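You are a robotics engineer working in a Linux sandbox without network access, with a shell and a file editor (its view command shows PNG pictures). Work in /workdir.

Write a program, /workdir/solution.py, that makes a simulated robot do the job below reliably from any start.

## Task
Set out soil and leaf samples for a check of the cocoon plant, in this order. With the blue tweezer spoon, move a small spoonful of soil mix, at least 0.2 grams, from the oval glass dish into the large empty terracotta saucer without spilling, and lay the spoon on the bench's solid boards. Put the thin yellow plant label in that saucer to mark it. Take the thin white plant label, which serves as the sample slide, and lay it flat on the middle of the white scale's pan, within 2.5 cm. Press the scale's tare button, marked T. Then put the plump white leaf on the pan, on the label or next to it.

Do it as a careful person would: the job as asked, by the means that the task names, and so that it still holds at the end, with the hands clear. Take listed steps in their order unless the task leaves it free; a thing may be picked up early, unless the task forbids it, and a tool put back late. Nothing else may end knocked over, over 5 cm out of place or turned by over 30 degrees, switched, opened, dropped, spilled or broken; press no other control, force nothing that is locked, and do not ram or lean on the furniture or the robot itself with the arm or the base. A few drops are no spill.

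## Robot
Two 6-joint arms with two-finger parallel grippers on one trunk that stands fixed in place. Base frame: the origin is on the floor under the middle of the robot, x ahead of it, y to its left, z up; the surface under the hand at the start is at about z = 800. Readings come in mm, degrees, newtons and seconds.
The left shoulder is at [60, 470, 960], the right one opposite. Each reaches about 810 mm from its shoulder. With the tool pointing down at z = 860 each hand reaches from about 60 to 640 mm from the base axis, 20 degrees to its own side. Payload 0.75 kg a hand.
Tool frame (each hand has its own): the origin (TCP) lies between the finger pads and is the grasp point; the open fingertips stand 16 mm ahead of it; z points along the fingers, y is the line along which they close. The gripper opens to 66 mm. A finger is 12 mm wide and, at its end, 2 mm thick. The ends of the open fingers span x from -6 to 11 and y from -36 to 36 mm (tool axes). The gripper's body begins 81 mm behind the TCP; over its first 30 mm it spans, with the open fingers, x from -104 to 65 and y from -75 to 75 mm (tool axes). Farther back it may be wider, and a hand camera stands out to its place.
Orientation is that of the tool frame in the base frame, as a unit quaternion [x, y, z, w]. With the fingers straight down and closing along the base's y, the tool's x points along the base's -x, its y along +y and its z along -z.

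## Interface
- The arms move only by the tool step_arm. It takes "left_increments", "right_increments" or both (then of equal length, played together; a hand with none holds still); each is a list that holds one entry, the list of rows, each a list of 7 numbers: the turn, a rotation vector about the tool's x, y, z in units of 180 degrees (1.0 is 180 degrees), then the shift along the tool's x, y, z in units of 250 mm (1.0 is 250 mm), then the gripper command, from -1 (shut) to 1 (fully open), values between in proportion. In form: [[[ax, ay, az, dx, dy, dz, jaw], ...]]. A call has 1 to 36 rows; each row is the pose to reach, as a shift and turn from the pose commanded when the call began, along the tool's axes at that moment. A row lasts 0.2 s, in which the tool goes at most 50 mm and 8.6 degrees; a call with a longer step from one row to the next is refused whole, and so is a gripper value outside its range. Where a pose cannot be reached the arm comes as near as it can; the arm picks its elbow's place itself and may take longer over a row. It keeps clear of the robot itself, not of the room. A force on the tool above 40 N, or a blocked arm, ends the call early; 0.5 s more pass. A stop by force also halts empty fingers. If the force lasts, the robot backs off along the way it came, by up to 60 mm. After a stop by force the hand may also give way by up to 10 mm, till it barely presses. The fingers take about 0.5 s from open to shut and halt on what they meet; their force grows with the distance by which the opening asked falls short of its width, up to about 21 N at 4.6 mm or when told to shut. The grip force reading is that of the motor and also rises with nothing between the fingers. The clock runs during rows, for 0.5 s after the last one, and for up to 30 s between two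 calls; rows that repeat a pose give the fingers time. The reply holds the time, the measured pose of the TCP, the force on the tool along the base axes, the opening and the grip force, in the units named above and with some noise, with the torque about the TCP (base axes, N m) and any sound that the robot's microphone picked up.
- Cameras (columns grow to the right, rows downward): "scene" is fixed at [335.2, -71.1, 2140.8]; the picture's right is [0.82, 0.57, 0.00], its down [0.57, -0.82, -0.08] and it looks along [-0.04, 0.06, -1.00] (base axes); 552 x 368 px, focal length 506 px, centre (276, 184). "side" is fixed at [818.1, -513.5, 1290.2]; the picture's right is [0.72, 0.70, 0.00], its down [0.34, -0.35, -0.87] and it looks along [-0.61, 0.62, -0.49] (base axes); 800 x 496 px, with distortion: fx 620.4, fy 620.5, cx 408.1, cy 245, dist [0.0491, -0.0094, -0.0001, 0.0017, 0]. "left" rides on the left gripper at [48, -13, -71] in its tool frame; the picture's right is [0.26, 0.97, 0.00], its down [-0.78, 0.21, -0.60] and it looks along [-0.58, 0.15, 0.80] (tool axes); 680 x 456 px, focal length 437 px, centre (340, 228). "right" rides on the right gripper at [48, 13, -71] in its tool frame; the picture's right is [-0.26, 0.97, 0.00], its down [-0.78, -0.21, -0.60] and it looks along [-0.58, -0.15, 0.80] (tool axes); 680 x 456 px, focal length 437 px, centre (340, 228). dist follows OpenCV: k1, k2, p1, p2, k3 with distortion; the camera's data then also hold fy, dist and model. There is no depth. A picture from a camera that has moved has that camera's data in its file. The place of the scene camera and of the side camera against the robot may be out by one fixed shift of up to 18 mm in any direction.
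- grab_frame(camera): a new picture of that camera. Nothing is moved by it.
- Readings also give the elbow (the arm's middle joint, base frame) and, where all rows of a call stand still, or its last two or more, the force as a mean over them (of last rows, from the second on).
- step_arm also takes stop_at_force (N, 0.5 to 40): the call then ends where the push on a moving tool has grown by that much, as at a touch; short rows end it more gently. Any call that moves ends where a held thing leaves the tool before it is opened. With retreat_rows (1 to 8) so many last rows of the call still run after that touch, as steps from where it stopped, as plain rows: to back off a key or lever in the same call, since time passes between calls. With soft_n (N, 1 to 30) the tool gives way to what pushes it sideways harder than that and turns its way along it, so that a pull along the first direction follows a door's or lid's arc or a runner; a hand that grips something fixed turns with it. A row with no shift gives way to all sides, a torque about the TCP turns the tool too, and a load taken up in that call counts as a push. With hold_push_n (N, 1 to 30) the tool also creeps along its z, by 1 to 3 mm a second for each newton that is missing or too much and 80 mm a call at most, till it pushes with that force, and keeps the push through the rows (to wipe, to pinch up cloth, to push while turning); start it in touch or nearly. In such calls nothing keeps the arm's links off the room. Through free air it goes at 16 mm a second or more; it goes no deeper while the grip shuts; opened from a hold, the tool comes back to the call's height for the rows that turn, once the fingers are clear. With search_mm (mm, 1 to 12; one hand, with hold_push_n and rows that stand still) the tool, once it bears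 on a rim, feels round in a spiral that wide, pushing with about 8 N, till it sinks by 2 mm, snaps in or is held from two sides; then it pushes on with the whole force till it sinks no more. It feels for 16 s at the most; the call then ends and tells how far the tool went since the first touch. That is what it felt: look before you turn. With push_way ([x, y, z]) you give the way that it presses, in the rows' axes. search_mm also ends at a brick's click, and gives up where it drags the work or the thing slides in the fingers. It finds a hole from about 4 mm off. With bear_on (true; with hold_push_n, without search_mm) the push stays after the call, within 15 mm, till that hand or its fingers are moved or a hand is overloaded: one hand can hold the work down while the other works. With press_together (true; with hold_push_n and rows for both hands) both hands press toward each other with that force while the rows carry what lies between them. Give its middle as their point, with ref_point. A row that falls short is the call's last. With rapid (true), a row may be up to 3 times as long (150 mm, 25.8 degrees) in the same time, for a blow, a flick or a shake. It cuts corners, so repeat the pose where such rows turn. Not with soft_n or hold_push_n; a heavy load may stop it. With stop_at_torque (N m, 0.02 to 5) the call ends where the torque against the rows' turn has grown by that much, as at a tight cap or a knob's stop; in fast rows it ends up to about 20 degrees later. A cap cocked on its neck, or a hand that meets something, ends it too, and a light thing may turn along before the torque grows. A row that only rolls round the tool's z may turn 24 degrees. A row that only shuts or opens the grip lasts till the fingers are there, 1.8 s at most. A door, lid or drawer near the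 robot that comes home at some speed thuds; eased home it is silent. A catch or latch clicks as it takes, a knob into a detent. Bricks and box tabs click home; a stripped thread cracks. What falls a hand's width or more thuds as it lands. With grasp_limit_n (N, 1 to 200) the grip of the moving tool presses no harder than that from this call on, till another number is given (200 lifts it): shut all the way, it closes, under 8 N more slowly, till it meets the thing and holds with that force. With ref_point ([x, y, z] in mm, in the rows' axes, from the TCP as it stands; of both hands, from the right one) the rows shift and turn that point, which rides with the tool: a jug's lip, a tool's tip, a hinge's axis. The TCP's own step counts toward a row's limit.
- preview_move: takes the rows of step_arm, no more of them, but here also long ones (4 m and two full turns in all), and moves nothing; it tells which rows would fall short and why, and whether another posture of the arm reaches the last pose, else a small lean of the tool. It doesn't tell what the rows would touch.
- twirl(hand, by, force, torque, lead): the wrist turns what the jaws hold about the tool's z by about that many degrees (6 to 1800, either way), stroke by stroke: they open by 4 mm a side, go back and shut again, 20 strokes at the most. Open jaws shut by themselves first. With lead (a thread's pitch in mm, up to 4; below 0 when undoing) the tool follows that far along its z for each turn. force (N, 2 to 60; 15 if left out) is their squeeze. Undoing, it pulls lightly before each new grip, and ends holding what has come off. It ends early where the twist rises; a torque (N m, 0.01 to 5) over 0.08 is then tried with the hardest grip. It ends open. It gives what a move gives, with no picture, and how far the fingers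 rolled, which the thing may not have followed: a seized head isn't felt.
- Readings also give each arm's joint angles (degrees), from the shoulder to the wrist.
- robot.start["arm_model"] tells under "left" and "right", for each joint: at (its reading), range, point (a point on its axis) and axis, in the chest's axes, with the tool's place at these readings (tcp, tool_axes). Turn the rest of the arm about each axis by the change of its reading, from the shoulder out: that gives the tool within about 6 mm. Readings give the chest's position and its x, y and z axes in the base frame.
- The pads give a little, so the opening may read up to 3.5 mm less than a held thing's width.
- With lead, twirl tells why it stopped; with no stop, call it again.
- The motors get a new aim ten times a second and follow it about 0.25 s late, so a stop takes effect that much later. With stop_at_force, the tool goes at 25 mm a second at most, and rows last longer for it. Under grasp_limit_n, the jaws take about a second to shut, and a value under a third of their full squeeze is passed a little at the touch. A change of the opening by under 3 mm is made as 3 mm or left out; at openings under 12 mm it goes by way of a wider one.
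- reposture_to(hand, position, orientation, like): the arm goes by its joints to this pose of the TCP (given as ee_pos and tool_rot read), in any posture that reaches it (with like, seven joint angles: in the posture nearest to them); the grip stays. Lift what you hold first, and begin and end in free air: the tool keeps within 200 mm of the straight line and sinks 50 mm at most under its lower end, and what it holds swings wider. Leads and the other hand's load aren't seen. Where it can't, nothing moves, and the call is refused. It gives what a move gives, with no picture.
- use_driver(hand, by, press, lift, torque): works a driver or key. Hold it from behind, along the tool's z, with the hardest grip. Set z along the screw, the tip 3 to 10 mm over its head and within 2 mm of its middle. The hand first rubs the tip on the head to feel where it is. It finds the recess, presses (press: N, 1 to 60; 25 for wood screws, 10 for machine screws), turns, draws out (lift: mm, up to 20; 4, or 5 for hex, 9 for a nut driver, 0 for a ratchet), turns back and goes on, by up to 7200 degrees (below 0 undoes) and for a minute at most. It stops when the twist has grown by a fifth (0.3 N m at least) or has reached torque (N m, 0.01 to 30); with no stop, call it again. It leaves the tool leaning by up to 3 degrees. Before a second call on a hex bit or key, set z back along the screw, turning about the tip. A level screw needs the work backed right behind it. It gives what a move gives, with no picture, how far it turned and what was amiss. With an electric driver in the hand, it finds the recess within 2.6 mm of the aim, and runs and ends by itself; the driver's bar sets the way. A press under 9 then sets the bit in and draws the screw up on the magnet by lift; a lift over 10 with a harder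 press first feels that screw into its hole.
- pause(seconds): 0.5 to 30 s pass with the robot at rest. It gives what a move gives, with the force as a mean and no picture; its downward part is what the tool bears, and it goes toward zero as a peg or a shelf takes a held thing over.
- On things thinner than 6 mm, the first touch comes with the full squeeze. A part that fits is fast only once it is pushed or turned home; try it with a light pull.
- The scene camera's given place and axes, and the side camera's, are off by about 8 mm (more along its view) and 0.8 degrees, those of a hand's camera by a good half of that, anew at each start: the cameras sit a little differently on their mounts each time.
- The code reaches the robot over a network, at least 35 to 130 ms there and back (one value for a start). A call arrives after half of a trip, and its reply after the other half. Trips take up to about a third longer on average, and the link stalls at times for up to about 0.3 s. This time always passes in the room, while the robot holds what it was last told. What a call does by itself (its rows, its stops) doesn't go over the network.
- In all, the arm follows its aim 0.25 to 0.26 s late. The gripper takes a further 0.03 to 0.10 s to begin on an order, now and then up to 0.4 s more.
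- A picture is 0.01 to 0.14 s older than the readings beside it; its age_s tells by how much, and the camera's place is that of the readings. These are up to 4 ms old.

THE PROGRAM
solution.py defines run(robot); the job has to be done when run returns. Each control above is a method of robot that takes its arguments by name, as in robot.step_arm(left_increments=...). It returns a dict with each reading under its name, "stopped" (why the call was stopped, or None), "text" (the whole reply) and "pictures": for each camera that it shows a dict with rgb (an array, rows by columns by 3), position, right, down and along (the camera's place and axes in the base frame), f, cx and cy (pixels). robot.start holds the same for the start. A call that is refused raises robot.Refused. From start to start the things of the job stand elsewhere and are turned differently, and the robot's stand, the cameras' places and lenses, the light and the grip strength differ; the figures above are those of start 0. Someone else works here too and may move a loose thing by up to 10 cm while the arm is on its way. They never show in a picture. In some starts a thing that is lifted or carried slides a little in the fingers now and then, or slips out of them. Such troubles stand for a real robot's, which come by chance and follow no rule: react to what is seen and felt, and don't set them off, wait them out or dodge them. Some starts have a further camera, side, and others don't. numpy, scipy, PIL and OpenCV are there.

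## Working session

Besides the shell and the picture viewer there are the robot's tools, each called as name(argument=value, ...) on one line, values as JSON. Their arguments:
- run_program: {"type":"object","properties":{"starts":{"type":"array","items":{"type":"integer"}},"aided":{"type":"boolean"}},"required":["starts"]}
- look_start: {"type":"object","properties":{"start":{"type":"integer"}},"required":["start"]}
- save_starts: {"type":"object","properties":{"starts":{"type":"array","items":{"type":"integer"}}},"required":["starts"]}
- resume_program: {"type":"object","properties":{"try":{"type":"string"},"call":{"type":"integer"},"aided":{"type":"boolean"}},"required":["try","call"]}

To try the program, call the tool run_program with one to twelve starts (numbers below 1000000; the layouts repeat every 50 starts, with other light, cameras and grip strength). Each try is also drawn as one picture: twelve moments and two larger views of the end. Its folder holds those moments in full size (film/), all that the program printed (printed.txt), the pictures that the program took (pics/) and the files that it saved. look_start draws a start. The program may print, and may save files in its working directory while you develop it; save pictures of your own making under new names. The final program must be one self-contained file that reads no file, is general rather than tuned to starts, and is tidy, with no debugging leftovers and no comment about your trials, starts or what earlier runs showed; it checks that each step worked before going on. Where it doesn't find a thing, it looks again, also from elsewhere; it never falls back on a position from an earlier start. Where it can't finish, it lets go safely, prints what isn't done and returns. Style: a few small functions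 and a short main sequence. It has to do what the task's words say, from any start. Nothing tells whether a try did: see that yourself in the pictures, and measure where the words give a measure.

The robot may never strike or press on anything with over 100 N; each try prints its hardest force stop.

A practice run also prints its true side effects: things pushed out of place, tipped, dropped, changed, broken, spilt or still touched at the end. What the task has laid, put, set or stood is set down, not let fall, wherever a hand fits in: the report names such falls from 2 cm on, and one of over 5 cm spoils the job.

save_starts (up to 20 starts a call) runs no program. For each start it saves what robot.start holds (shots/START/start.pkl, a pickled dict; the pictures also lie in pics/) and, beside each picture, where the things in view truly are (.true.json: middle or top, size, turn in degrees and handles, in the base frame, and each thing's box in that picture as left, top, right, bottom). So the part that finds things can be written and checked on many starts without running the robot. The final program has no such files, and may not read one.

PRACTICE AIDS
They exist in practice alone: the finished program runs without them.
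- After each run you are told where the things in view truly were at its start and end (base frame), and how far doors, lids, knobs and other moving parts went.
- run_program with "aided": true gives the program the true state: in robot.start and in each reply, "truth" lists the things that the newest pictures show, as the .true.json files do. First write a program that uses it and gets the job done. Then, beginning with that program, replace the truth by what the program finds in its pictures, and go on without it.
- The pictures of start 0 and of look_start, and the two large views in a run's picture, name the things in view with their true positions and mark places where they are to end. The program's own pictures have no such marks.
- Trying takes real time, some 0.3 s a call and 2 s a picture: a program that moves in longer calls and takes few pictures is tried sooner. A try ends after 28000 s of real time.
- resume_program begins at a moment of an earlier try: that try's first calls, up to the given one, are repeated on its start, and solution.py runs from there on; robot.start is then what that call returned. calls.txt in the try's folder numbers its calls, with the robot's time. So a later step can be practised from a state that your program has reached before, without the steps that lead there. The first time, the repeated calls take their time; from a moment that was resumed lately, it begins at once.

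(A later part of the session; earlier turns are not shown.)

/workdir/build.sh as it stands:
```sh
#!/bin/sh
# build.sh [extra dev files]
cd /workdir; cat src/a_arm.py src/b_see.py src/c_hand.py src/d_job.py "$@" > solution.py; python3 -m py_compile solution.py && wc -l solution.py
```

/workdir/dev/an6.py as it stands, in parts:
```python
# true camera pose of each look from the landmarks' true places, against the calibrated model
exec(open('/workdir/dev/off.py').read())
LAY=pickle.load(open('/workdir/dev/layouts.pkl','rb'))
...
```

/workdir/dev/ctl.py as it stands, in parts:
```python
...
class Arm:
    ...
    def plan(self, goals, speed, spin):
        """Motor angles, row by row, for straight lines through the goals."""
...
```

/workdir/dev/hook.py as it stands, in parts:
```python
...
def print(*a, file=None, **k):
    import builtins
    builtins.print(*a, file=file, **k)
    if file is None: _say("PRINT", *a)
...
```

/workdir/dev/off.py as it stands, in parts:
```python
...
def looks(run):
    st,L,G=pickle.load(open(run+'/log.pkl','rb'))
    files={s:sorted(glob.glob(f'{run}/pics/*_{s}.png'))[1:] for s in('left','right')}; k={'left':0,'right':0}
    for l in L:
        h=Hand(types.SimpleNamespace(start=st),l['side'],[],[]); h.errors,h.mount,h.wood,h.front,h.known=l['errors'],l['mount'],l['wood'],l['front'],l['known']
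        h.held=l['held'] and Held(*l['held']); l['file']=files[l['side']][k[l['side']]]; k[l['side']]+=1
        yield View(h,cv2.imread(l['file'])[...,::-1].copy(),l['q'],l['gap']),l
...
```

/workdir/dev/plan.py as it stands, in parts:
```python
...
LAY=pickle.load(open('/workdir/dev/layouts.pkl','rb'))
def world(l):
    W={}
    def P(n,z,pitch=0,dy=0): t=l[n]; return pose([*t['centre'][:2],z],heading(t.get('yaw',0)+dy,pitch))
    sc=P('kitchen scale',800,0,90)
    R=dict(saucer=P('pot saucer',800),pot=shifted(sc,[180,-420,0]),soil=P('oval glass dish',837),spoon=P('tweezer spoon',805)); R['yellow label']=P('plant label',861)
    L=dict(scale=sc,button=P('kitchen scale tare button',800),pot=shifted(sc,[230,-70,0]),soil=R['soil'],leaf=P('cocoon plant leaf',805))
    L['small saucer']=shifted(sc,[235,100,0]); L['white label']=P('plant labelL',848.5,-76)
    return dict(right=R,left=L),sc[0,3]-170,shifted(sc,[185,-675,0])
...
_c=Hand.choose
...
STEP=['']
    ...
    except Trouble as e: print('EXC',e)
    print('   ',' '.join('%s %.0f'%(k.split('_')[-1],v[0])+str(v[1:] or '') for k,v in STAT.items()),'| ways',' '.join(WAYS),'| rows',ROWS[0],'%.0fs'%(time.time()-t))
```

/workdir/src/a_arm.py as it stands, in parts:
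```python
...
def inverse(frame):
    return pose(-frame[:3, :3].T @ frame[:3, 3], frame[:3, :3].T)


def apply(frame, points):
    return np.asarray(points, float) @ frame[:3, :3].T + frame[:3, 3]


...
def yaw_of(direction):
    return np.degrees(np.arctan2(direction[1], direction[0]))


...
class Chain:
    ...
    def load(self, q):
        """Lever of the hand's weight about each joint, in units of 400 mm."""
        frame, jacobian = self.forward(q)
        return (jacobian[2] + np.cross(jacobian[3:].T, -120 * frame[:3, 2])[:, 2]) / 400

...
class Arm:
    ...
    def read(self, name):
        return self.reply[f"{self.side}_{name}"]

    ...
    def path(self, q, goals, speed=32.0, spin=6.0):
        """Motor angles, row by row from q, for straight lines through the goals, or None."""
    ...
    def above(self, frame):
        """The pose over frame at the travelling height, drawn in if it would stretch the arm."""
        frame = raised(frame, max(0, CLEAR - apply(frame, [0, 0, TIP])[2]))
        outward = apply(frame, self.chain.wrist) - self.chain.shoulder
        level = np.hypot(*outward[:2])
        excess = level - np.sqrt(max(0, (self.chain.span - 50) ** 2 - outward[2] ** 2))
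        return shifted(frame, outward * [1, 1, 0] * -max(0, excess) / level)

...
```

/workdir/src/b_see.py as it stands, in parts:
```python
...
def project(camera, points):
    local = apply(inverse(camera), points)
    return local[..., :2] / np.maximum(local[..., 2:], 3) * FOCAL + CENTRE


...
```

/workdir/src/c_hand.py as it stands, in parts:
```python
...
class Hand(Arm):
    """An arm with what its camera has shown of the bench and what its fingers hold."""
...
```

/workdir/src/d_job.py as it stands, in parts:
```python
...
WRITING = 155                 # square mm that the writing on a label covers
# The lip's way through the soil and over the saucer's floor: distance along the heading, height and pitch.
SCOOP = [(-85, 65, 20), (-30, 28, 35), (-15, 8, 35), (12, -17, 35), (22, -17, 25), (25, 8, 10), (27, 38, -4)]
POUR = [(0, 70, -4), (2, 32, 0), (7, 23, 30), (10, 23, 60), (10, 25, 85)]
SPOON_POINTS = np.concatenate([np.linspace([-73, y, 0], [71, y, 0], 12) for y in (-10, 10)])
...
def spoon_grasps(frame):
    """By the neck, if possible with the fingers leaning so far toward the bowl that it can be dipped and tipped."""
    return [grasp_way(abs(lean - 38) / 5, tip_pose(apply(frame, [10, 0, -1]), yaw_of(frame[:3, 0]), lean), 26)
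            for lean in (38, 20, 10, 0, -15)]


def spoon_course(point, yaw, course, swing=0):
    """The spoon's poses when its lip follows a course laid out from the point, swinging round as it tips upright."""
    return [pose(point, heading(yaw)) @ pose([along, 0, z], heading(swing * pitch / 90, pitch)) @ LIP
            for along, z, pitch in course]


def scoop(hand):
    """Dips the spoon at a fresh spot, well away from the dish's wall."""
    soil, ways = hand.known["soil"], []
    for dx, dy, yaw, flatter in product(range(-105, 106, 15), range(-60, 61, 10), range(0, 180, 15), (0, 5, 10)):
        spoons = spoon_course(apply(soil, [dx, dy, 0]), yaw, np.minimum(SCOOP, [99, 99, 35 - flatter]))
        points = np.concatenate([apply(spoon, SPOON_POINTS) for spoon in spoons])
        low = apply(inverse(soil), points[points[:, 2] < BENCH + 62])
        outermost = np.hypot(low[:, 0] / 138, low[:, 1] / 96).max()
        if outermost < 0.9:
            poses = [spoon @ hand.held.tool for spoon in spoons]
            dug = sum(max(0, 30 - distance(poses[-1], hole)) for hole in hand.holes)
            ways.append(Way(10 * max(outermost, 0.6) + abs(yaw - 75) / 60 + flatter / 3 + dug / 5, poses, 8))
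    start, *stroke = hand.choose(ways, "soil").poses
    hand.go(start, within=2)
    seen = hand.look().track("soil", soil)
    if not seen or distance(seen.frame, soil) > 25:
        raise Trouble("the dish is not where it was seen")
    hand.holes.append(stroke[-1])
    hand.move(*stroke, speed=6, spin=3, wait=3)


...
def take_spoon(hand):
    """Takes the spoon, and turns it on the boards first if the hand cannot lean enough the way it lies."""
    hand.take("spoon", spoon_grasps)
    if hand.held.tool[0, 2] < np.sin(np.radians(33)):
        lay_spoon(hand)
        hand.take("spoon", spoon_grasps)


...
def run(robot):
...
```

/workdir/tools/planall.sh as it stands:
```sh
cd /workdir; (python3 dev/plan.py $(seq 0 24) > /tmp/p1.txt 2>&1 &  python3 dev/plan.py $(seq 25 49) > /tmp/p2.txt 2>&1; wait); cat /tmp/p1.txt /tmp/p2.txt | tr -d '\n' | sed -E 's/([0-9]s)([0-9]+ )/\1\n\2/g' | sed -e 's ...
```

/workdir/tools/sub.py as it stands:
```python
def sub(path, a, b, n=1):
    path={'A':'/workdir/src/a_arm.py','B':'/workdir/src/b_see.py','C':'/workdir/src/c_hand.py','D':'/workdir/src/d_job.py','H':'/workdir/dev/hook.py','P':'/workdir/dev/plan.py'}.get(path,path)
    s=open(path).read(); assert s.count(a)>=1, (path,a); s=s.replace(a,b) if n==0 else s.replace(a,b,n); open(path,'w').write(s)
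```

run_program(starts=[58,66], aided=true)

```text
start 58: the program ran to its end; ended at 345 s after 128 calls; force stops 0; side effects: blue spoon is still touched; label doesn't lie flat; picture: runs/027_start58/film.png
truly, at the start (base frame, mm): tweezer spoon middle [275.0, -222.0, 805.0], turned 51.0 degrees; oval glass dish middle [393.0, -30.0, 826.0], turned -1.0 degrees; pot saucer middle [421.0, -283.0, 810.0], turned -91.0 degrees; potting bench top [460.0, -100.0, 800.0], turned -90.0 degrees; plant label middle [570.0, -230.0, 861.0], turned 0.0 degrees; plant label middle [576.0, 120.0, 848.0], turned 0.0 degrees; kitchen scale pan top [408.0, 190.0, 818.0], turned -90.0 degrees; kitchen scale tare button middle [304.0, 135.0, 819.0], slid to -0.0 (shut 0.0, open 2.0); cocoon plant leaf middle [523.0, 143.0, 805.0], turned 83.0 degrees; kitchen scale middle [390.0, 190.0, 809.0], turned -90.0 degrees; sprung prong of the tweezer spoon middle [252.0, -239.0, 805.0], turned to -0.0 degrees (shut 0.0, open 15.0); little terracotta pot middle [570.0, -230.0, 830.0], turned -90.0 degrees; little terracotta pot middle [620.0, 120.0, 830.0], turned -90.0 degrees; shrivelled leaf middle [543.0, -332.0, 803.0], turned -55.0 degrees; fertiliser saucer middle [625.0, 290.0, 809.0], turned -90.0 degrees; lid middle [600.0, 455.0, 894.0], turned -90.0 degrees
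truly, at the end (base frame, mm): tweezer spoon middle [321.0, -126.0, 950.0], turned 95.0 degrees; oval glass dish middle [393.0, -30.0, 826.0], turned -1.0 degrees; pot saucer middle [421.0, -283.0, 810.0], turned -91.0 degrees; potting bench top [460.0, -100.0, 800.0], turned -90.0 degrees; plant label middle [570.0, -230.0, 861.0], turned 0.0 degrees; plant label middle [576.0, 120.0, 848.0], turned 0.0 degrees; kitchen scale pan top [408.0, 190.0, 818.0], turned -90.0 degrees; kitchen scale tare button middle [304.0, 135.0, 819.0], slid to -0.0 (shut 0.0, open 2.0); cocoon plant leaf middle [523.0, 143.0, 805.0], turned 83.0 degrees; sprung prong of the tweezer spoon middle [316.0, -150.0, 965.0], turned to -0.0 degrees (shut 0.0, open 15.0); kitchen scale middle [390.0, 190.0, 809.0], turned -90.0 degrees; little terracotta pot middle [570.0, -230.0, 830.0], turned -90.0 degrees; little terracotta pot middle [620.0, 120.0, 830.0], turned -90.0 degrees; fertiliser saucer middle [625.0, 290.0, 809.0], turned -90.0 degrees; shrivelled leaf middle [543.0, -332.0, 803.0], turned -55.0 degrees; lid middle [600.0, 455.0, 894.0], turned -90.0 degrees
truly, parts that move: kitchen scale tare button slides from 0 (shut) to 2 (open) mm: -0 at the start, -0 to -0 on the way, -0 at the end; sprung prong of the tweezer spoon turns from 0 (shut) to 15 (open) degrees: -0 at the start, -0 to -0 on the way, -0 at the end; tool drawer slides from 0 (shut) to 320 (open) mm: 0 at the start, 0 to 0 on the way, 0 at the end

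start 66: the program ran to its end; ended at 313 s after 105 calls; force stops 0; side effects: blue spoon is still touched; blue spoon prong is still touched; label doesn't lie flat; picture: runs/027_start66/film.png
truly, at the start (base frame, mm): tweezer spoon middle [327.0, -356.0, 805.0], turned 139.0 degrees; oval glass dish middle [460.0, -55.0, 826.0], turned 0.0 degrees; pot saucer middle [480.0, -260.0, 810.0], turned -90.0 degrees; potting bench top [510.0, -100.0, 800.0], turned -90.0 degrees; plant label middle [620.0, -230.0, 861.0], turned 0.0 degrees; plant label middle [626.0, 120.0, 848.0], turned 0.0 degrees; kitchen scale pan top [458.0, 190.0, 818.0], turned -90.0 degrees; kitchen scale tare button middle [354.0, 135.0, 819.0], slid to -0.0 (shut 0.0, open 2.0); cocoon plant leaf middle [718.0, 198.0, 805.0], turned 49.0 degrees; kitchen scale middle [440.0, 190.0, 809.0], turned -90.0 degrees; sprung prong of the tweezer spoon middle [343.0, -379.0, 805.0], turned to -0.0 degrees (shut 0.0, open 15.0); little terracotta pot middle [620.0, -230.0, 830.0], turned -90.0 degrees; shrivelled leaf middle [593.0, -332.0, 803.0], turned -55.0 degrees; tool drawer middle [466.0, -100.0, 705.0], slid to 0.0 (shut 0.0, open 320.0); little terracotta pot middle [670.0, 120.0, 830.0], turned -90.0 degrees; cream glazed pot middle [625.0, -485.0, 858.0], turned -90.0 degrees
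truly, at the end (base frame, mm): tweezer spoon middle [390.0, -144.0, 945.0], turned 95.0 degrees; oval glass dish middle [460.0, -55.0, 826.0], turned 0.0 degrees; pot saucer middle [480.0, -260.0, 810.0], turned -90.0 degrees; potting bench top [510.0, -100.0, 800.0], turned -90.0 degrees; plant label middle [620.0, -230.0, 861.0], turned 0.0 degrees; plant label middle [626.0, 120.0, 848.0], turned 0.0 degrees; kitchen scale pan top [458.0, 190.0, 818.0], turned -90.0 degrees; kitchen scale tare button middle [354.0, 135.0, 819.0], slid to -0.0 (shut 0.0, open 2.0); cocoon plant leaf middle [718.0, 198.0, 805.0], turned 49.0 degrees; sprung prong of the tweezer spoon middle [385.0, -169.0, 959.0], turned to -0.0 degrees (shut 0.0, open 15.0); kitchen scale middle [440.0, 190.0, 809.0], turned -90.0 degrees; tool drawer middle [466.0, -100.0, 705.0], slid to 0.0 (shut 0.0, open 320.0); little terracotta pot middle [620.0, -230.0, 830.0], turned -90.0 degrees; little terracotta pot middle [670.0, 120.0, 830.0], turned -90.0 degrees; shrivelled leaf middle [593.0, -332.0, 803.0], turned -55.0 degrees; fertiliser saucer middle [675.0, 290.0, 809.0], turned -90.0 degrees
truly, parts that move: kitchen scale tare button slides from 0 (shut) to 2 (open) mm: -0 at the start, -0 to -0 on the way, -0 at the end; sprung prong of the tweezer spoon turns from 0 (shut) to 15 (open) degrees: -0 at the start, -0 to -0 on the way, -0 at the end; tool drawer slides from 0 (shut) to 320 (open) mm: 0 at the start, 0 to 0 on the way, 0 at the end; cloth drawer slides from 0 (shut) to 320 (open) mm: 0 at the start, 0 to 0 on the way, 0 at the end
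```

```bash
cd /workdir && python3 -c "
import cv2,numpy as np
a=[cv2.imread(f'runs/027_start{s}/bowls.png') for s in (58,66)]
cv2.imwrite('view/m1.png',np.vstack([x[k*400+60:k*400+320] for x in a for k in (0,1)]))"; grep held runs/027_start*/dev.txt | cut -c1-120
```

```text
runs/027_start58/dev.txt:[67 137s]       held spoon [ 0.3 -5.1 -0.7] yaw/tilt 75.0 4 exp (364.0 -98.1 893.7 | 75 -4) gap
runs/027_start58/dev.txt:[75 164s]       held spoon [-2.5 -4.7  0. ] yaw/tilt 75.0 3 exp (364.2 -98.3 893.2 | 75 -4) gap
runs/027_start58/dev.txt:[85 193s]       held spoon [-2.6 -5.4 -0.8] yaw/tilt 75.0 3 exp (366.4 -98.2 894.9 | 75 -4) gap
runs/027_start58/dev.txt:[94 222s]       held spoon [-2.3 -5.  -0.4] yaw/tilt 75.0 3 exp (364.7 -97.5 895.5 | 75 -4) gap
runs/027_start58/dev.txt:[102 249s]       held spoon [-3.1 -5.2 -0.7] yaw/tilt 75.0 4 exp (366.7 -96.7 896.0 | 75 -5) ga
runs/027_start58/dev.txt:[110 277s]       held spoon [-5.5 -4.5 -0.5] yaw/tilt 75.0 4 exp (367.0 -96.5 896.0 | 75 -5) ga
runs/027_start58/dev.txt:[118 305s]       held spoon [-5.7 -4.5 -1.1] yaw/tilt 75.0 4 exp (367.1 -97.4 895.6 | 75 -5) ga
runs/027_start58/dev.txt:[126 333s]       held spoon [-10.4  -4.8  -0.5] yaw/tilt 75.0 3 exp (367.1 -97.8 896.3 | 75 -4)
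runs/027_start66/dev.txt:[45 104s]       held spoon [-0.1 -1.4  0.5] yaw/tilt 75.0 4 exp (437.7 -127.6 892.5 | 75 -4) ga
runs/027_start66/dev.txt:[53 131s]       held spoon [ 0.2 -1.6  0.7] yaw/tilt 75.0 4 exp (438.4 -127.8 891.3 | 75 -4) ga
runs/027_start66/dev.txt:[63 161s]       held spoon [-0.2 -1.7  0.7] yaw/tilt 75.0 4 exp (439.4 -126.3 893.3 | 75 -4) ga
runs/027_start66/dev.txt:[71 188s]       held spoon [ 0.3 -1.7  0.8] yaw/tilt 75.0 4 exp (439.3 -126.8 894.1 | 75 -4) ga
runs/027_start66/dev.txt:[79 216s]       held spoon [ 0.1 -1.9  1. ] yaw/tilt 75.0 3 exp (439.2 -126.5 893.0 | 75 -4) ga
runs/027_start66/dev.txt:[87 244s]       held spoon [ 0.2 -1.1  0.7] yaw/tilt 75.0 4 exp (439.9 -125.8 894.2 | 75 -4) ga
runs/027_start66/dev.txt:[95 272s]       held spoon [ 0.5 -1.5  0.5] yaw/tilt 75.0 4 exp (440.4 -126.1 894.4 | 75 -4) ga
runs/027_start66/dev.txt:[103 300s]       held spoon [ 0.3 -1.2  0.1] yaw/tilt 75.0 4 exp (438.7 -126.0 893.8 | 75 -4) g
```

View /workdir/view/m1.png

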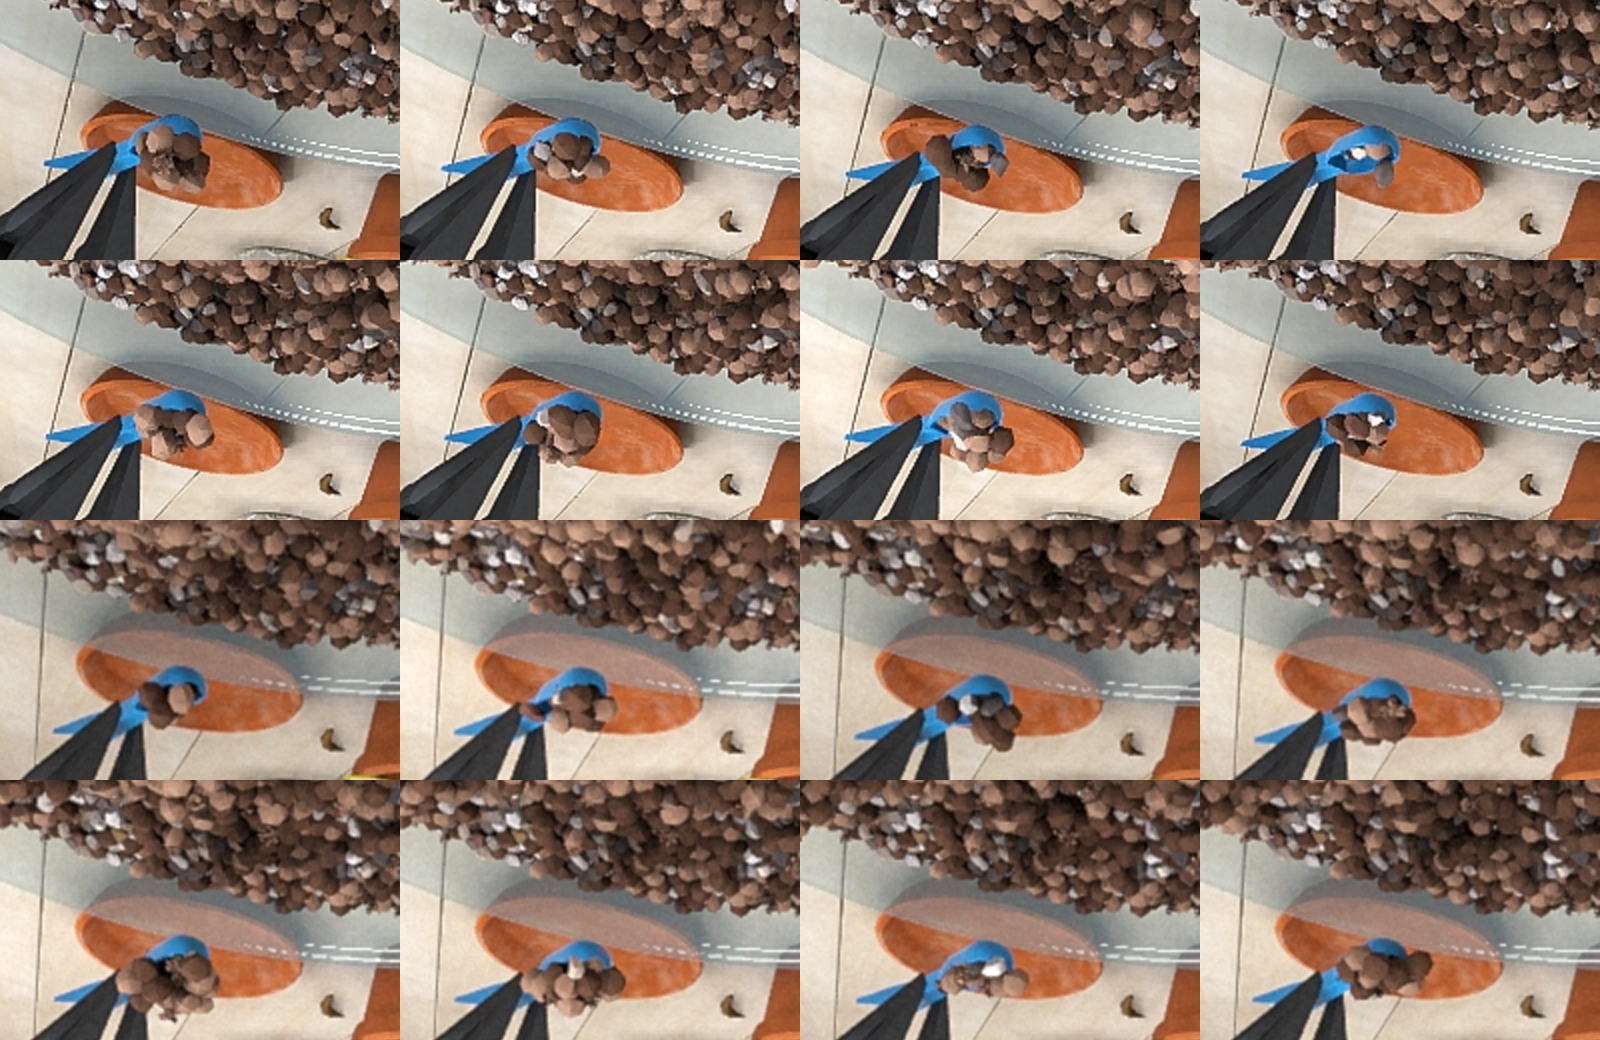

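```bash
cd /workdir && cat > /tmp/c.py <<'E'
exec(open('/workdir/dev/off.py').read())
ims=[]
for r in ['025_start13','025_start7','025_start36','025_start25','025_start5']:
  for v,l in looks('runs/'+r):
    if 'pour' in l['by'] and v.held:
        c=project(v.hand.mount,apply(inverse(v.held.tool),[50,0,3])).astype(int)
        x,y=np.clip(c,[100,75],[580,381]); im=cv2.resize(v.rgb[y-75:y+75,x-100:x+100,::-1],None,fx=1.6,fy=1.6,interpolation=cv2.INTER_CUBIC); cv2.putText(im,r[4:]+' %d'%l['n'],(5,20),0,.6,(0,255,255),2); ims.append(im)
ims=(ims+[ims[0]*0]*10)[:10]
cv2.imwrite('view/m1.png',np.vstack([np.hstack(ims[:5]),np.hstack(ims[5:10])]))
E
python3 /tmp/c.py; grep -h "held spoon" runs/025_start13/dev.txt | cut -c1-120
```

```text
[57 125s]       held spoon [-4.9  1.4  0.3] yaw/tilt 75.0 20 exp (398.5 -133.0 925.0 | 75 20) gap 6.8
[64 146s]       held spoon [-7.1  0.4  0.6] yaw/tilt 67.0 6 exp (404.2 -275.6 868.8 | 67 -4) gap 6.8
[96 230s]       held spoon [-3.5 -0.7 -0.8] yaw/tilt 75.0 20 exp (368.2 -123.3 927.6 | 75 20) gap 6.8
[101 250s]       held spoon [-6.9 -1.2  1. ] yaw/tilt 77.0 4 exp (414.4 -277.9 870.4 | 77 -4) gap 6.8
[130 333s]       held spoon [-6.2 -0.7  0.6] yaw/tilt 90.0 20 exp (362.3 -137.4 926.3 | 90 20) gap 6.8
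[135 352s]       held spoon [-7.3 -1.4  1. ] yaw/tilt 67.0 4 exp (403.6 -273.7 871.6 | 67 -4) gap 6.8
```

View /workdir/view/m1.png

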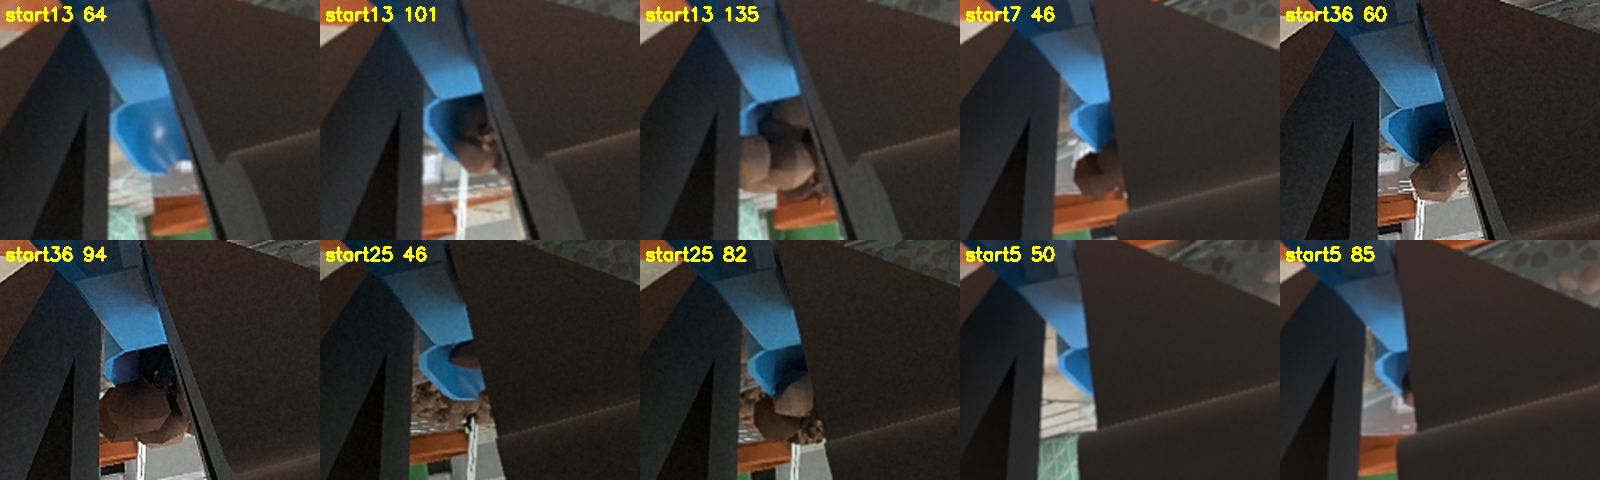

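```bash
cd /workdir && cat > /tmp/e.py <<'E'
exec(open('/workdir/tools/sub.py').read())
sub('D','''# The lip's way through the soil and over the saucer's floor: distance along the heading, height and pitch.
SCOOP = [(-85, 65, 20), (-30, 28, 35), (-15, 8, 35), (12, -17, 35), (22, -17, 25), (25, 8, 10), (27, 38, -4)]
''','''# The lip's way over the saucer's floor: distance along the heading, height and pitch.
''')
sub('D','''    for dx, dy, yaw, flatter in product(range(-105, 106, 15), range(-60, 61, 10), range(0, 180, 15), (0, 5, 10)):
        spoons = spoon_course(apply(soil, [dx, dy, 0]), yaw, np.minimum(SCOOP, [99, 99, 35 - flatter]))
''','''    strokes = {pitch: [(-85, 65, 20), (-35, 28, pitch), (-25, 6, pitch), (15, -depth, pitch), (30, 2 - depth, pitch - 4),
                       (35, 0, 11), (36, 38, -4)] for pitch, depth in ((30, 24), (24, 21), (19, 17))}
    for dx, dy, yaw, pitch in product(range(-105, 106, 15), range(-60, 61, 10), range(0, 180, 15), strokes):
        spoons = spoon_course(apply(soil, [dx, dy, 0]), yaw, strokes[pitch])
''')
sub('D','+ flatter / 3 + dug / 5','- pitch / 3 + dug / 5')
E
python3 /tmp/e.py && ./build.sh dev/hook.py && sed -i "s/ spoon \[0-9\]\* saucer -14 slide 0 tare -1/ away [0-9]* saucer -14 slide 0 tare -1/" tools/planall.sh && sh tools/planall.sh; cat /tmp/p.txt
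```

```text
1248 solution.py
0  cream 62(ms, 63) q5 25(ms, 235) q3 55(ms, 274) soil -17 leaf 1 | ways 0.1 -1.0 0.7 0.0 0.4 0.8 0.0 0.0 0.0 1.4 0.3
1  cream 57(ms, 386) q5 20(ms, 386) q3 58(ms, 301) soil -13 leaf 1 | ways 0.0 -3.2 4.2 0.0 0.3 0.2 0.0 0.0 0.0 0.9 0.4
2  cream 36(ms, 375) q5 26(ms, 291) q3 55(ms, 291) soil -17 leaf 1 | ways 0.0 -1.0 0.4 0.0 0.4 0.0 0.0 0.0 0.0 0.1 0.3
3  cream 64(ms, 71) q5 29(ms, 406) q3 59(ms, 406) soil -13 leaf 1 | ways 5.6 0.0 0.0 -3.2 5.0 0.0 0.3 0.8 0.0 0.0 0.0 0.2 0.4
4  cream 42(ms, 366) q5 26(ms, 281) q3 55(ms, 281) soil -17 leaf 1 | ways 0.0 -1.0 0.4 0.0 0.4 0.0 0.0 0.0 0.0 1.8 0.3
5  cream 64(ms, 66) q5 26(add_leaf, 1249) q3 58(ms, 312) soil -13 leaf -0 | ways 0.0 -3.2 5.0 0.0 0.3 0.8 0.0 0.0 0.0 6.4 1.0
6  cream 73(ms, 71) q5 26(ms, 310) q3 51(mk, 598) soil -13 leaf 1 | ways 0.0 -3.1 0.7 0.0 0.3 0.8 0.0 0.0 0.0 1.1 0.4
7  cream 64(ms, 75) q5 28(add_leaf, 1252) q3 58(ms, 309) soil -13 leaf -0 | ways 0.0 -3.2 5.0 0.0 0.3 0.8 0.0 0.0 0.0 7.4 0.4
8  cream 73(ms, 68) q5 23(ms, 505) q3 51(ms, 180) soil -13 leaf 1 | ways 5.6 0.0 0.0 -3.2 4.8 0.0 0.3 0.8 0.0 0.0 0.0 6.9 0.4
9  cream 64(ms, 72) q5 25(ms, 245) q3 56(add_leaf, 1159) soil -13 leaf 1 | ways 0.0 -3.0 0.7 0.0 0.3 0.8 0.0 0.0 0.0 1.8 0.4
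10  cream 64(ms, 65) q5 25(ms, 376) q3 58(ms, 294) soil -13 leaf 1 | ways 0.9 -3.2 4.8 0.2 0.3 0.8 0.0 0.0 0.0 0.1 0.4
11  cream 64(ms, 67) q5 26(ms, 285) q3 59(ms, 285) soil -13 leaf 1 | ways 0.0 -3.1 0.4 0.0 0.3 0.0 0.0 0.0 0.0 0.6 0.4
12  cream 62(ms, 70) q5 26(ms, 294) q3 55(ms, 294) soil -17 leaf 1 | ways 0.0 -1.0 0.7 0.0 0.4 0.8 0.0 0.0 0.0 0.9 0.3
13  cream 64(ms, 68) q5 28(ms, 391) q3 53(add_leaf, 1261) soil -13 leaf 0 | ways 0.0 -3.2 5.0 0.0 0.3 0.8 0.0 0.0 0.0 8.8 1.0
14  cream 64(ms, 71) q5 29(ms, 381) q3 55(add_leaf, 1276) soil -13 leaf 1 | ways 0.0 -3.2 5.0 0.0 0.3 0.8 0.0 0.0 0.0 2.8 1.6
15  cream 73(ms, 69) q5 26(ms, 324) q3 51(mk, 617) soil -13 leaf 1 | ways 0.0 -3.1 0.7 0.0 0.3 0.8 0.0 0.0 0.0 0.6 0.4
16  cream 75(ms, 386) q5 28(add_leaf, 1279) q3 49(add_leaf, 1221) soil -13 leaf -1 | ways 0.0 -3.1 0.7 0.0 0.3 0.8 0.0 1.0 0.0 22.2 1.4
17  cream 75(ms, 379) q5 24(add_leaf, 1226) q3 53(lay_slide, 1029) soil -13 leaf 0 | ways 0.0 -1.7 0.7 0.0 0.3 0.8 0.0 0.0 0.0 5.9 1.7
18  cream 75(ms, 376) q5 26(ms, 292) q3 53(ms, 292) soil -13 leaf 1 | ways 0.0 -2.2 0.7 0.0 0.3 0.8 0.0 0.0 0.0 0.6 0.3
19  cream 60(ms, 371) q5 26(ms, 285) q3 53(lay_slide, 997) soil -13 leaf 1 | ways 0.0 -3.0 0.7 0.0 0.3 0.0 0.0 0.0 0.0 0.9 0.3
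20  cream 64(ms, 68) q5 24(ms, 386) q3 58(ms, 303) soil -13 leaf 1 | ways 0.0 -3.2 4.9 0.0 0.3 0.5 0.0 0.0 0.0 1.8 0.4
21  cream 63(ms, 361) q5 24(ms, 241) q3 53(lay_slide, 990) soil -17 leaf 1 | ways 0.1 0.3 0.4 0.0 0.3 0.8 0.0 0.0 0.0 0.1 0.3
22  cream 51(ms, 406) q5 26(ms, 319) q3 51(mk, 608) soil -13 leaf 1 | ways 0.0 -3.1 0.4 0.0 0.3 0.2 0.0 0.0 0.0 1.4 0.4
23  cream 34(ms, 376) q5 32(ms, 291) q3 57(add_leaf, 1156) soil -13 leaf 0 | ways 0.0 -3.1 0.4 0.0 0.3 0.8 0.0 1.0 0.0 4.9 0.7
24  cream 42(ms, 488) q5 19(ms, 232) q3 53(lay_slide, 1112) soil -13 leaf 1 | ways 5.2 0.0 0.0 -1.7 0.4 0.0 0.3 0.5 0.0 0.0 0.0 2.8 0.7
25 ms: the right arm has no way to get there cream 96(ms, 74) q5 28(lay_slide, 757) q3 50(mk, 375) soil 30 leaf 1 | ways 0.0 1.3 1.1 0.0 0.0 0.0 1.7 0.3
26  cream 61(ms, 359) q5 22(ms, 231) q3 55(ms, 277) soil -13 leaf 1 | ways 0.7 -2.7 0.7 0.0 0.3 0.0 0.0 0.0 0.0 0.9 0.4
27  cream 64(ms, 69) q5 29(ms, 382) q3 58(ms, 303) soil -13 leaf 1 | ways 0.0 -3.2 5.0 0.5 0.3 0.8 0.0 0.0 0.0 0.0 0.4
28  cream 34(ms, 410) q5 26(ms, 323) q3 51(mk, 613) soil -13 leaf 1 | ways 0.0 -3.1 0.4 0.0 0.3 0.8 0.0 0.0 0.0 1.5 0.4
29  cream 73(ms, 69) q5 26(ms, 319) q3 51(mk, 607) soil -13 leaf 0 | ways 0.0 -3.1 0.7 0.0 0.3 0.8 0.0 0.0 0.0 5.3 0.4
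30  cream 62(ms, 70) q5 21(ms, 231) q3 55(ms, 395) soil -17 leaf -0 | ways 4.7 0.0 0.0 -1.0 0.7 0.0 0.4 0.8 0.0 0.0 0.0 6.5 1.0
31  cream 49(ms, 365) q5 22(ms, 235) q3 55(ms, 282) soil -13 leaf 1 | ways 0.7 -0.8 0.4 0.0 0.3 0.8 0.0 0.0 0.0 5.1 0.4
32  cream 47(ms, 482) q5 23(ms, 232) q3 49(ms, 398) soil -17 leaf 1 | ways 4.0 0.0 0.0 2.2 0.7 0.0 1.3 0.5 0.0 0.0 0.0 0.5 0.3
33  cream 62(ms, 67) q5 23(add_leaf, 1261) q3 56(ms, 282) soil -13 leaf 0 | ways 0.0 -1.8 0.7 0.0 0.4 0.8 0.0 0.0 0.0 6.1 1.6
34  cream 71(ms, 369) q5 27(ms, 284) q3 53(lay_slide, 988) soil -13 leaf 1 | ways 0.0 -1.7 0.4 0.0 0.3 0.0 0.0 0.0 0.0 0.2 0.3
35  cream 73(ms, 71) q5 26(ms, 318) q3 51(mk, 606) soil -13 leaf 1 | ways 0.0 -3.1 0.7 0.0 0.3 0.8 0.0 0.0 0.0 0.2 0.4
36  cream 57(ms, 380) q5 26(ms, 295) q3 59(ms, 295) soil -13 leaf 1 | ways 0.0 -3.1 0.4 0.0 0.3 0.0 0.0 0.0 0.0 6.3 1.0
37  cream 75(ms, 381) q5 26(add_leaf, 1233) q3 47(add_leaf, 1317) soil -17 leaf 1 | ways 0.0 2.2 0.7 0.0 1.3 1.1 0.0 0.0 0.0 7.0 1.8
38  cream 62(ms, 66) q5 26(ms, 280) q3 55(ms, 280) soil -17 leaf 0 | ways 0.0 -1.0 0.7 0.0 0.4 0.8 0.0 0.0 0.0 3.7 0.3
39  cream 64(ms, 68) q5 28(ms, 374) q3 57(add_leaf, 1211) soil -13 leaf 0 | ways 0.0 -3.2 5.0 0.5 0.3 0.8 0.0 0.0 0.0 2.6 0.4
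40  cream 64(ms, 72) q5 17(add_leaf, 1194) q3 55(ms, 281) soil -13 leaf 1 | ways 0.7 -2.7 0.7 0.0 0.3 0.8 0.0 0.0 0.0 4.1 1.5
41  cream 64(ms, 71) q5 28(ms, 385) q3 58(ms, 306) soil -13 leaf 1 | ways 0.0 -3.2 5.0 0.0 0.3 0.0 0.0 0.0 0.0 0.3 0.4
42  cream 64(ms, 66) q5 28(add_leaf, 1291) q3 59(ms, 287) soil -13 leaf 1 | ways 0.0 -3.2 5.0 0.0 0.3 0.8 0.0 0.0 0.0 1.5 0.4
43  cream 64(ms, 398) q5 25(mk, 699) q3 51(mark_saucer, 609) soil -13 leaf 1 | ways 0.0 -3.1 0.7 0.0 0.3 0.1 0.0 0.0 0.0 0.3 0.4
44  cream 64(ms, 67) q5 26(ms, 289) q3 59(ms, 289) soil -13 leaf 1 | ways 0.0 -3.1 0.7 0.0 0.3 0.8 0.0 0.0 0.0 5.0 0.4
45  cream 63(ms, 398) q5 34(ms, 269) q3 51(mk, 612) soil -13 leaf 0 | ways 0.0 -2.9 0.7 0.0 0.3 0.8 0.0 0.0 0.0 3.6 0.4
46  cream 64(ms, 67) q5 25(ms, 391) q3 58(ms, 309) soil -13 leaf 1 | ways 0.0 -3.2 4.8 0.0 0.3 0.0 0.0 0.0 0.0 0.1 0.4
47  cream 75(ms, 366) q5 18(add_leaf, 1198) q3 53(lay_slide, 1006) soil -13 leaf 1 | ways 0.0 -1.7 0.7 0.0 0.3 0.8 0.0 0.0 0.0 3.4 1.6
48  cream 64(ms, 71) q5 26(add_leaf, 1249) q3 57(add_leaf, 1197) soil -13 leaf 1 | ways 0.0 -3.2 5.0 1.0 0.3 0.8 0.0 0.0 0.0 1.8 0.4
49  cream 53(ms, 376) q5 27(ms, 289) q3 53(lay_slide, 1005) soil -13 leaf 1 | ways 0.0 -1.7 0.4 0.2 0.3 0.8 0.0 0.0 0.0 0.6 0.3
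```

```bash
cd /workdir && cat > /tmp/b.py <<'E'
import sys
__name__='x'; exec(open('/workdir/dev/plan.py').read())
def choose(s,w,*a):
    w=list(w)
    if STEP[0]=='move_soil' and s.held:
        print(len(w),'ways',sum(all(map(s.in_reach,x.poses)) for x in w),'in reach', 'aim',np.degrees(s.aim))
        if not any(all(map(s.in_reach,x.poses)) for x in w):
            d=[[np.linalg.norm(apply(p,s.chain.wrist)-s.chain.shoulder)-s.chain.span for p in x.poses] for x in w]; k=np.argmin(np.max(d,1)); print(np.array(d[k]),[ (p@inverse(s.held.tool))[:3,3] for p in w[k].poses])
    o=_c(s,w,*a)
    if STEP[0]=='move_soil' and s.held:
        A=np.degrees(s.path(s.aim,[s.above(o.poses[0]),*o.poses],60,15)); print(' cost %.1f'%o.cost,[(round(yaw_of((p@inverse(s.held.tool))[:3,1])-90)) for p in o.poses],(o.poses[2%len(o.poses)]@inverse(s.held.tool))[:3,3],'min',np.abs(A).min(0),'last',A[-1])
    return o
Hand.choose=choose
for i in map(int,sys.argv[1:]):
    st=pickle.load(open(f'/workdir/shots/{i}/start.pkl','rb'))
    W,FRONT,CREAM=world(LAY[i]); STAT={}; ROWS=[0]; WAYS=[]; DONE.clear()
    run(types.SimpleNamespace(start=st,Refused=KeyError))
E
python3 /tmp/b.py 13 0 25
```

```text
1453 ways 873 in reach aim [  14.8   16.4  120.7   30.7   71.3 -145.7]
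 cost -3.2 [30, 30, 30, 30, 30, 30, 30] [350.1 -28.2 878.5] min [16.5  2.7 57.9  3.7 28.8  0.1] last [ 61.2  30.2  91.3 -45.9  28.8  66.4]
224 ways 147 in reach aim [ 61.2  30.2  91.3 -45.9  28.8  66.4]
 cost 5.0 [-5, 0, 35, 70, -261, -237] [ 386.6 -245.3  863.5] min [34.5  1.9 61.   0.1 28.6  0.6] last [ 59.5  42.6  75.3 -56.6 100.8 -53.3]
349 ways 349 in reach aim [ 34.5   7.5 103.6   0.1  61.   -0.6]
 cost 0.0 [-260, -260] [ 286. -300.  846.] min [ 11.8   0.1 108.1   3.3  44.8   9.1] last [  11.8   10.8  141.9   60.7   44.8 -139.4]
All done.
1453 ways 381 in reach aim [  40.3    4.7  139.5   76.1   26.5 -112.6]
 cost -1.0 [75, 75, 75, 75, 75, 75, 75] [371.7 -11.8 871.9] min [42.5  4.7 55.5  5.1 26.2 21. ] last [ 52.8  34.2  84.1  35.   26.2 -49.1]
224 ways 122 in reach aim [ 52.8  34.2  84.1  35.   26.2 -49.1]
 cost 0.7 [77, 80, -255, -230, -209, -192] [ 447.1 -212.5  863.5] min [19.2  5.1 77.3  2.3 26.2 48.1] last [ 66.   26.6 109.5 -81.3  65.9 -48.1]
227 ways 227 in reach aim [ 31.4  22.2  82.    8.   73.7 -75.7]
 cost 0.0 [-260, -260] [ 270. -167.  846.] min [32.   0.8 88.9 12.3 34.3 76.3] last [  38.6   15.7  132.8   73.3   34.3 -125.4]
All done.
1453 ways 0 in reach aim [  20.4   13.5  125.5   59.9   40.3 -112.9]
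[-83.3 -54.7 -50.6 -18.5 -19.8 -27.8 -70.5] [array([414.7, -54.5, 926.3]), array([427.6,  -6.7, 888.1]), array([430.2,   3. , 866.1]), array([440.5,  41.6, 843.1]), array([444. ,  54.7, 840.4]), array([445. ,  58.5, 850.5]), array([445. ,  58.4, 870. ])]
move_soil: the right arm has no way to get there
All done.
```

```bash
cd /workdir && cat > /tmp/e.py <<'E'
exec(open('/workdir/tools/sub.py').read())
sub('D','10 * max(outermost, 0.6) + abs(yaw - 75) / 60 - pitch / 3','10 * max(outermost - 0.7, 0) + abs(yaw - 75) / 15 + (30 - pitch) / 3')
sub('D','abs(lean - 38) / 5','abs(lean - 48) / 5')
sub('D','for lean in (38, 20, 10, 0, -15)]','for lean in (48, 30, 15, 0, -15)]')
sub('D','np.radians(33)','np.radians(40)')
sub('P',"print('   ',' '.join('%s %.0f'%(k.split('_')[-1],v[0])+str(v[1:] or '')","print('   ',' '.join('%s %.0f'%(k.split('_')[-1],v[0])")
E
python3 /tmp/e.py && sh tools/planall.sh; cat /tmp/p.txt | cut -c1-120
```

```text
0  cream 62 q5 31 q3 55 soil -14 leaf 1 | ways 0.0 1.1 0.2 0.0 0.4 0.8 0.0 0.0 0.0 1.4 0.3
1  cream 30 q5 24 q3 58 soil -14 leaf 1 | ways 0.0 0.2 0.2 0.0 0.3 0.2 0.0 0.0 0.0 0.9 0.4
2  cream 33 q5 20 q3 56 soil -14 leaf 1 | ways 0.0 1.1 0.9 0.0 0.4 0.0 0.0 0.0 0.0 0.1 0.3
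3  cream 64 q5 23 q3 64 soil -14 leaf 1 | ways 7.0 0.0 0.0 1.0 0.2 0.0 0.3 0.8 0.0 0.0 0.0 0.2 0.4
4  cream 39 q5 20 q3 57 soil -14 leaf 1 | ways 0.0 1.1 0.9 0.0 0.4 0.0 0.0 0.0 0.0 1.8 0.3
5  cream 59 q5 24 q3 64 soil -14 leaf -0 | ways 3.6 0.0 0.0 0.2 0.2 0.0 0.3 0.8 0.0 0.0 0.0 6.4 1.0
6  cream 73 q5 26 q3 51 soil -14 leaf 1 | ways 0.0 0.0 0.2 0.0 0.3 0.8 0.0 0.0 0.0 1.1 0.4
7  cream 59 q5 24 q3 65 soil -14 leaf -0 | ways 0.0 0.2 0.2 0.0 0.3 0.8 0.0 0.0 0.0 7.4 0.4
8  cream 66 q5 23 q3 51 soil -14 leaf 1 | ways 7.0 0.0 0.0 0.3 0.2 0.0 0.3 0.8 0.0 0.0 0.0 6.9 0.4
9  cream 59 q5 24 q3 56 soil -14 leaf 1 | ways 0.0 0.2 0.2 0.0 0.3 0.8 0.0 0.0 0.0 1.8 0.4
10  cream 43 q5 24 q3 64 soil -14 leaf 1 | ways 2.2 0.2 0.2 0.5 0.3 0.8 0.0 0.0 0.0 0.1 0.4
11  cream 64 q5 24 q3 64 soil -14 leaf 1 | ways 0.0 0.2 0.2 0.0 0.3 0.0 0.0 0.0 0.0 0.6 0.4
12  cream 59 q5 21 q3 56 soil -14 leaf 1 | ways 0.0 1.1 0.9 0.0 0.4 0.8 0.0 0.0 0.0 0.9 0.3
13  cream 59 q5 24 q3 53 soil -14 leaf 0 | ways 0.0 0.2 0.2 0.0 0.3 0.8 0.0 0.0 0.0 8.8 1.0
14  cream 59 q5 24 q3 55 soil -14 leaf 1 | ways 0.0 0.2 0.2 0.0 0.3 0.8 0.0 0.0 0.0 2.8 1.6
15  cream 73 q5 26 q3 51 soil -14 leaf 1 | ways 0.0 0.0 0.2 0.0 0.3 0.8 0.0 0.0 0.0 0.6 0.4
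16  cream 73 q5 28 q3 49 soil -14 leaf -1 | ways 0.0 0.0 0.2 0.0 0.3 0.8 0.0 1.0 0.0 22.2 1.4
17  cream 73 q5 24 q3 53 soil -14 leaf 0 | ways 0.0 0.0 0.2 0.0 0.3 0.8 0.0 0.0 0.0 5.9 1.7
18  cream 59 q5 24 q3 53 soil -14 leaf 1 | ways 0.0 0.3 0.2 0.0 0.3 0.8 0.0 0.0 0.0 0.6 0.3
19  cream 58 q5 24 q3 53 soil -14 leaf 1 | ways 0.0 0.1 0.2 0.0 0.3 0.0 0.0 0.0 0.0 0.9 0.3
20  cream 37 q5 24 q3 63 soil -14 leaf 1 | ways 0.0 0.2 0.2 0.0 0.3 0.5 0.0 0.0 0.0 1.8 0.4
21  cream 73 q5 28 q3 53 soil -14 leaf 1 | ways 0.0 0.6 0.2 0.0 0.3 0.8 0.0 0.0 0.0 0.1 0.3
22  cream 48 q5 25 q3 51 soil -14 leaf 1 | ways 0.0 0.0 0.2 0.0 0.3 0.2 0.0 0.0 0.0 1.4 0.4
23  cream 43 q5 30 q3 57 soil -14 leaf 0 | ways 0.0 0.0 0.2 0.0 0.3 0.8 0.0 1.0 0.0 4.9 0.7
24  cream 51 q5 15 q3 53 soil -14 leaf 1 | ways 2.4 1.9 0.2 0.0 0.3 0.5 0.0 0.0 0.0 2.8 0.7
25  cream 59 q5 25 q3 50 soil -17 leaf 1 | ways 0.0 4.3 0.3 0.0 1.3 1.1 0.0 0.0 0.0 1.7 0.3
26  cream 57 q5 24 q3 64 soil -14 leaf 1 | ways 0.0 0.2 0.2 0.0 0.3 0.0 0.0 0.0 0.0 0.9 0.4
27  cream 59 q5 24 q3 64 soil -14 leaf 1 | ways 3.6 0.5 0.0 0.2 0.2 0.0 0.3 0.8 0.0 0.0 0.0 0.0 0.4
28  cream 43 q5 26 q3 51 soil -14 leaf 1 | ways 0.0 0.0 0.2 0.0 0.3 0.8 0.0 0.0 0.0 1.5 0.4
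29  cream 73 q5 26 q3 51 soil -14 leaf 0 | ways 0.0 0.0 0.2 0.0 0.3 0.8 0.0 0.0 0.0 5.3 0.4
30  cream 59 q5 20 q3 57 soil -14 leaf -0 | ways 6.6 0.0 0.0 1.1 0.9 0.0 0.4 0.8 0.0 0.0 0.0 6.5 1.0
31  cream 46 q5 29 q3 55 soil -14 leaf 1 | ways 0.0 0.0 0.2 0.0 0.3 0.8 0.0 0.0 0.0 5.1 0.4
32  cream 32 q5 23 q3 50 soil -14 leaf 1 | ways 6.6 0.0 0.0 2.1 0.3 0.0 1.3 0.5 0.0 0.0 0.0 0.5 0.3
33  cream 62 q5 23 q3 57 soil -14 leaf 0 | ways 0.0 1.0 0.2 0.0 0.4 0.8 0.0 0.0 0.0 6.1 1.6
34  cream 79 q5 27 q3 53 soil -14 leaf 1 | ways 0.0 0.0 0.2 0.0 0.3 0.0 0.0 0.0 0.0 0.2 0.3
35  cream 73 q5 26 q3 51 soil -14 leaf 1 | ways 0.0 0.0 0.2 0.0 0.3 0.8 0.0 0.0 0.0 0.2 0.4
36  cream 54 q5 24 q3 64 soil -14 leaf 1 | ways 0.0 0.2 0.2 0.0 0.3 0.0 0.0 0.0 0.0 6.3 1.0
37  cream 59 q5 23 q3 47 soil -14 leaf 1 | ways 0.0 2.1 0.4 0.0 1.3 1.1 0.0 0.0 0.0 7.0 1.8
38  cream 62 q5 31 q3 55 soil -14 leaf 0 | ways 0.0 1.1 0.2 0.0 0.4 0.8 0.0 0.0 0.0 3.7 0.3
39  cream 64 q5 34 q3 57 soil -14 leaf 0 | ways 0.0 1.0 0.2 0.5 0.3 0.8 0.0 0.0 0.0 2.6 0.4
40  cream 59 q5 17 q3 63 soil -14 leaf 1 | ways 0.0 0.2 0.2 0.0 0.3 0.8 0.0 0.0 0.0 4.1 1.5
41  cream 59 q5 24 q3 63 soil -14 leaf 1 | ways 0.0 0.2 0.2 0.0 0.3 0.0 0.0 0.0 0.0 0.3 0.4
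42  cream 64 q5 28 q3 63 soil -14 leaf 1 | ways 0.0 1.0 0.2 0.0 0.3 0.8 0.0 0.0 0.0 1.5 0.4
43  cream 62 q5 25 q3 51 soil -14 leaf 1 | ways 0.0 0.0 0.2 0.0 0.3 0.1 0.0 0.0 0.0 0.3 0.4
44  cream 59 q5 24 q3 64 soil -14 leaf 1 | ways 0.0 0.2 0.2 0.0 0.3 0.8 0.0 0.0 0.0 5.0 0.4
45  cream 73 q5 34 q3 51 soil -14 leaf 0 | ways 0.0 1.0 0.2 0.0 0.3 0.8 0.0 0.0 0.0 3.6 0.4
46  cream 42 q5 24 q3 64 soil -14 leaf 1 | ways 2.0 0.2 0.2 0.0 0.3 0.0 0.0 0.0 0.0 0.1 0.4
47  cream 73 q5 18 q3 53 soil -14 leaf 1 | ways 0.0 0.0 0.2 0.0 0.3 0.8 0.0 0.0 0.0 3.4 1.6
48  cream 59 q5 24 q3 57 soil -14 leaf 1 | ways 0.0 0.2 0.2 1.0 0.3 0.8 0.0 0.0 0.0 1.8 0.4
49  cream 61 q5 27 q3 53 soil -14 leaf 1 | ways 0.0 0.0 0.2 0.5 0.3 0.8 0.0 0.0 0.0 0.6 0.3
```

```bash
cd /workdir && cat > /tmp/e.py <<'E'
exec(open('/workdir/tools/sub.py').read())
sub('D','apply(frame, [10, 0, -1])','apply(frame, [12, 0, 0])')
E
python3 /tmp/e.py && ./build.sh dev/hook.py
```

```text
1248 solution.py
```

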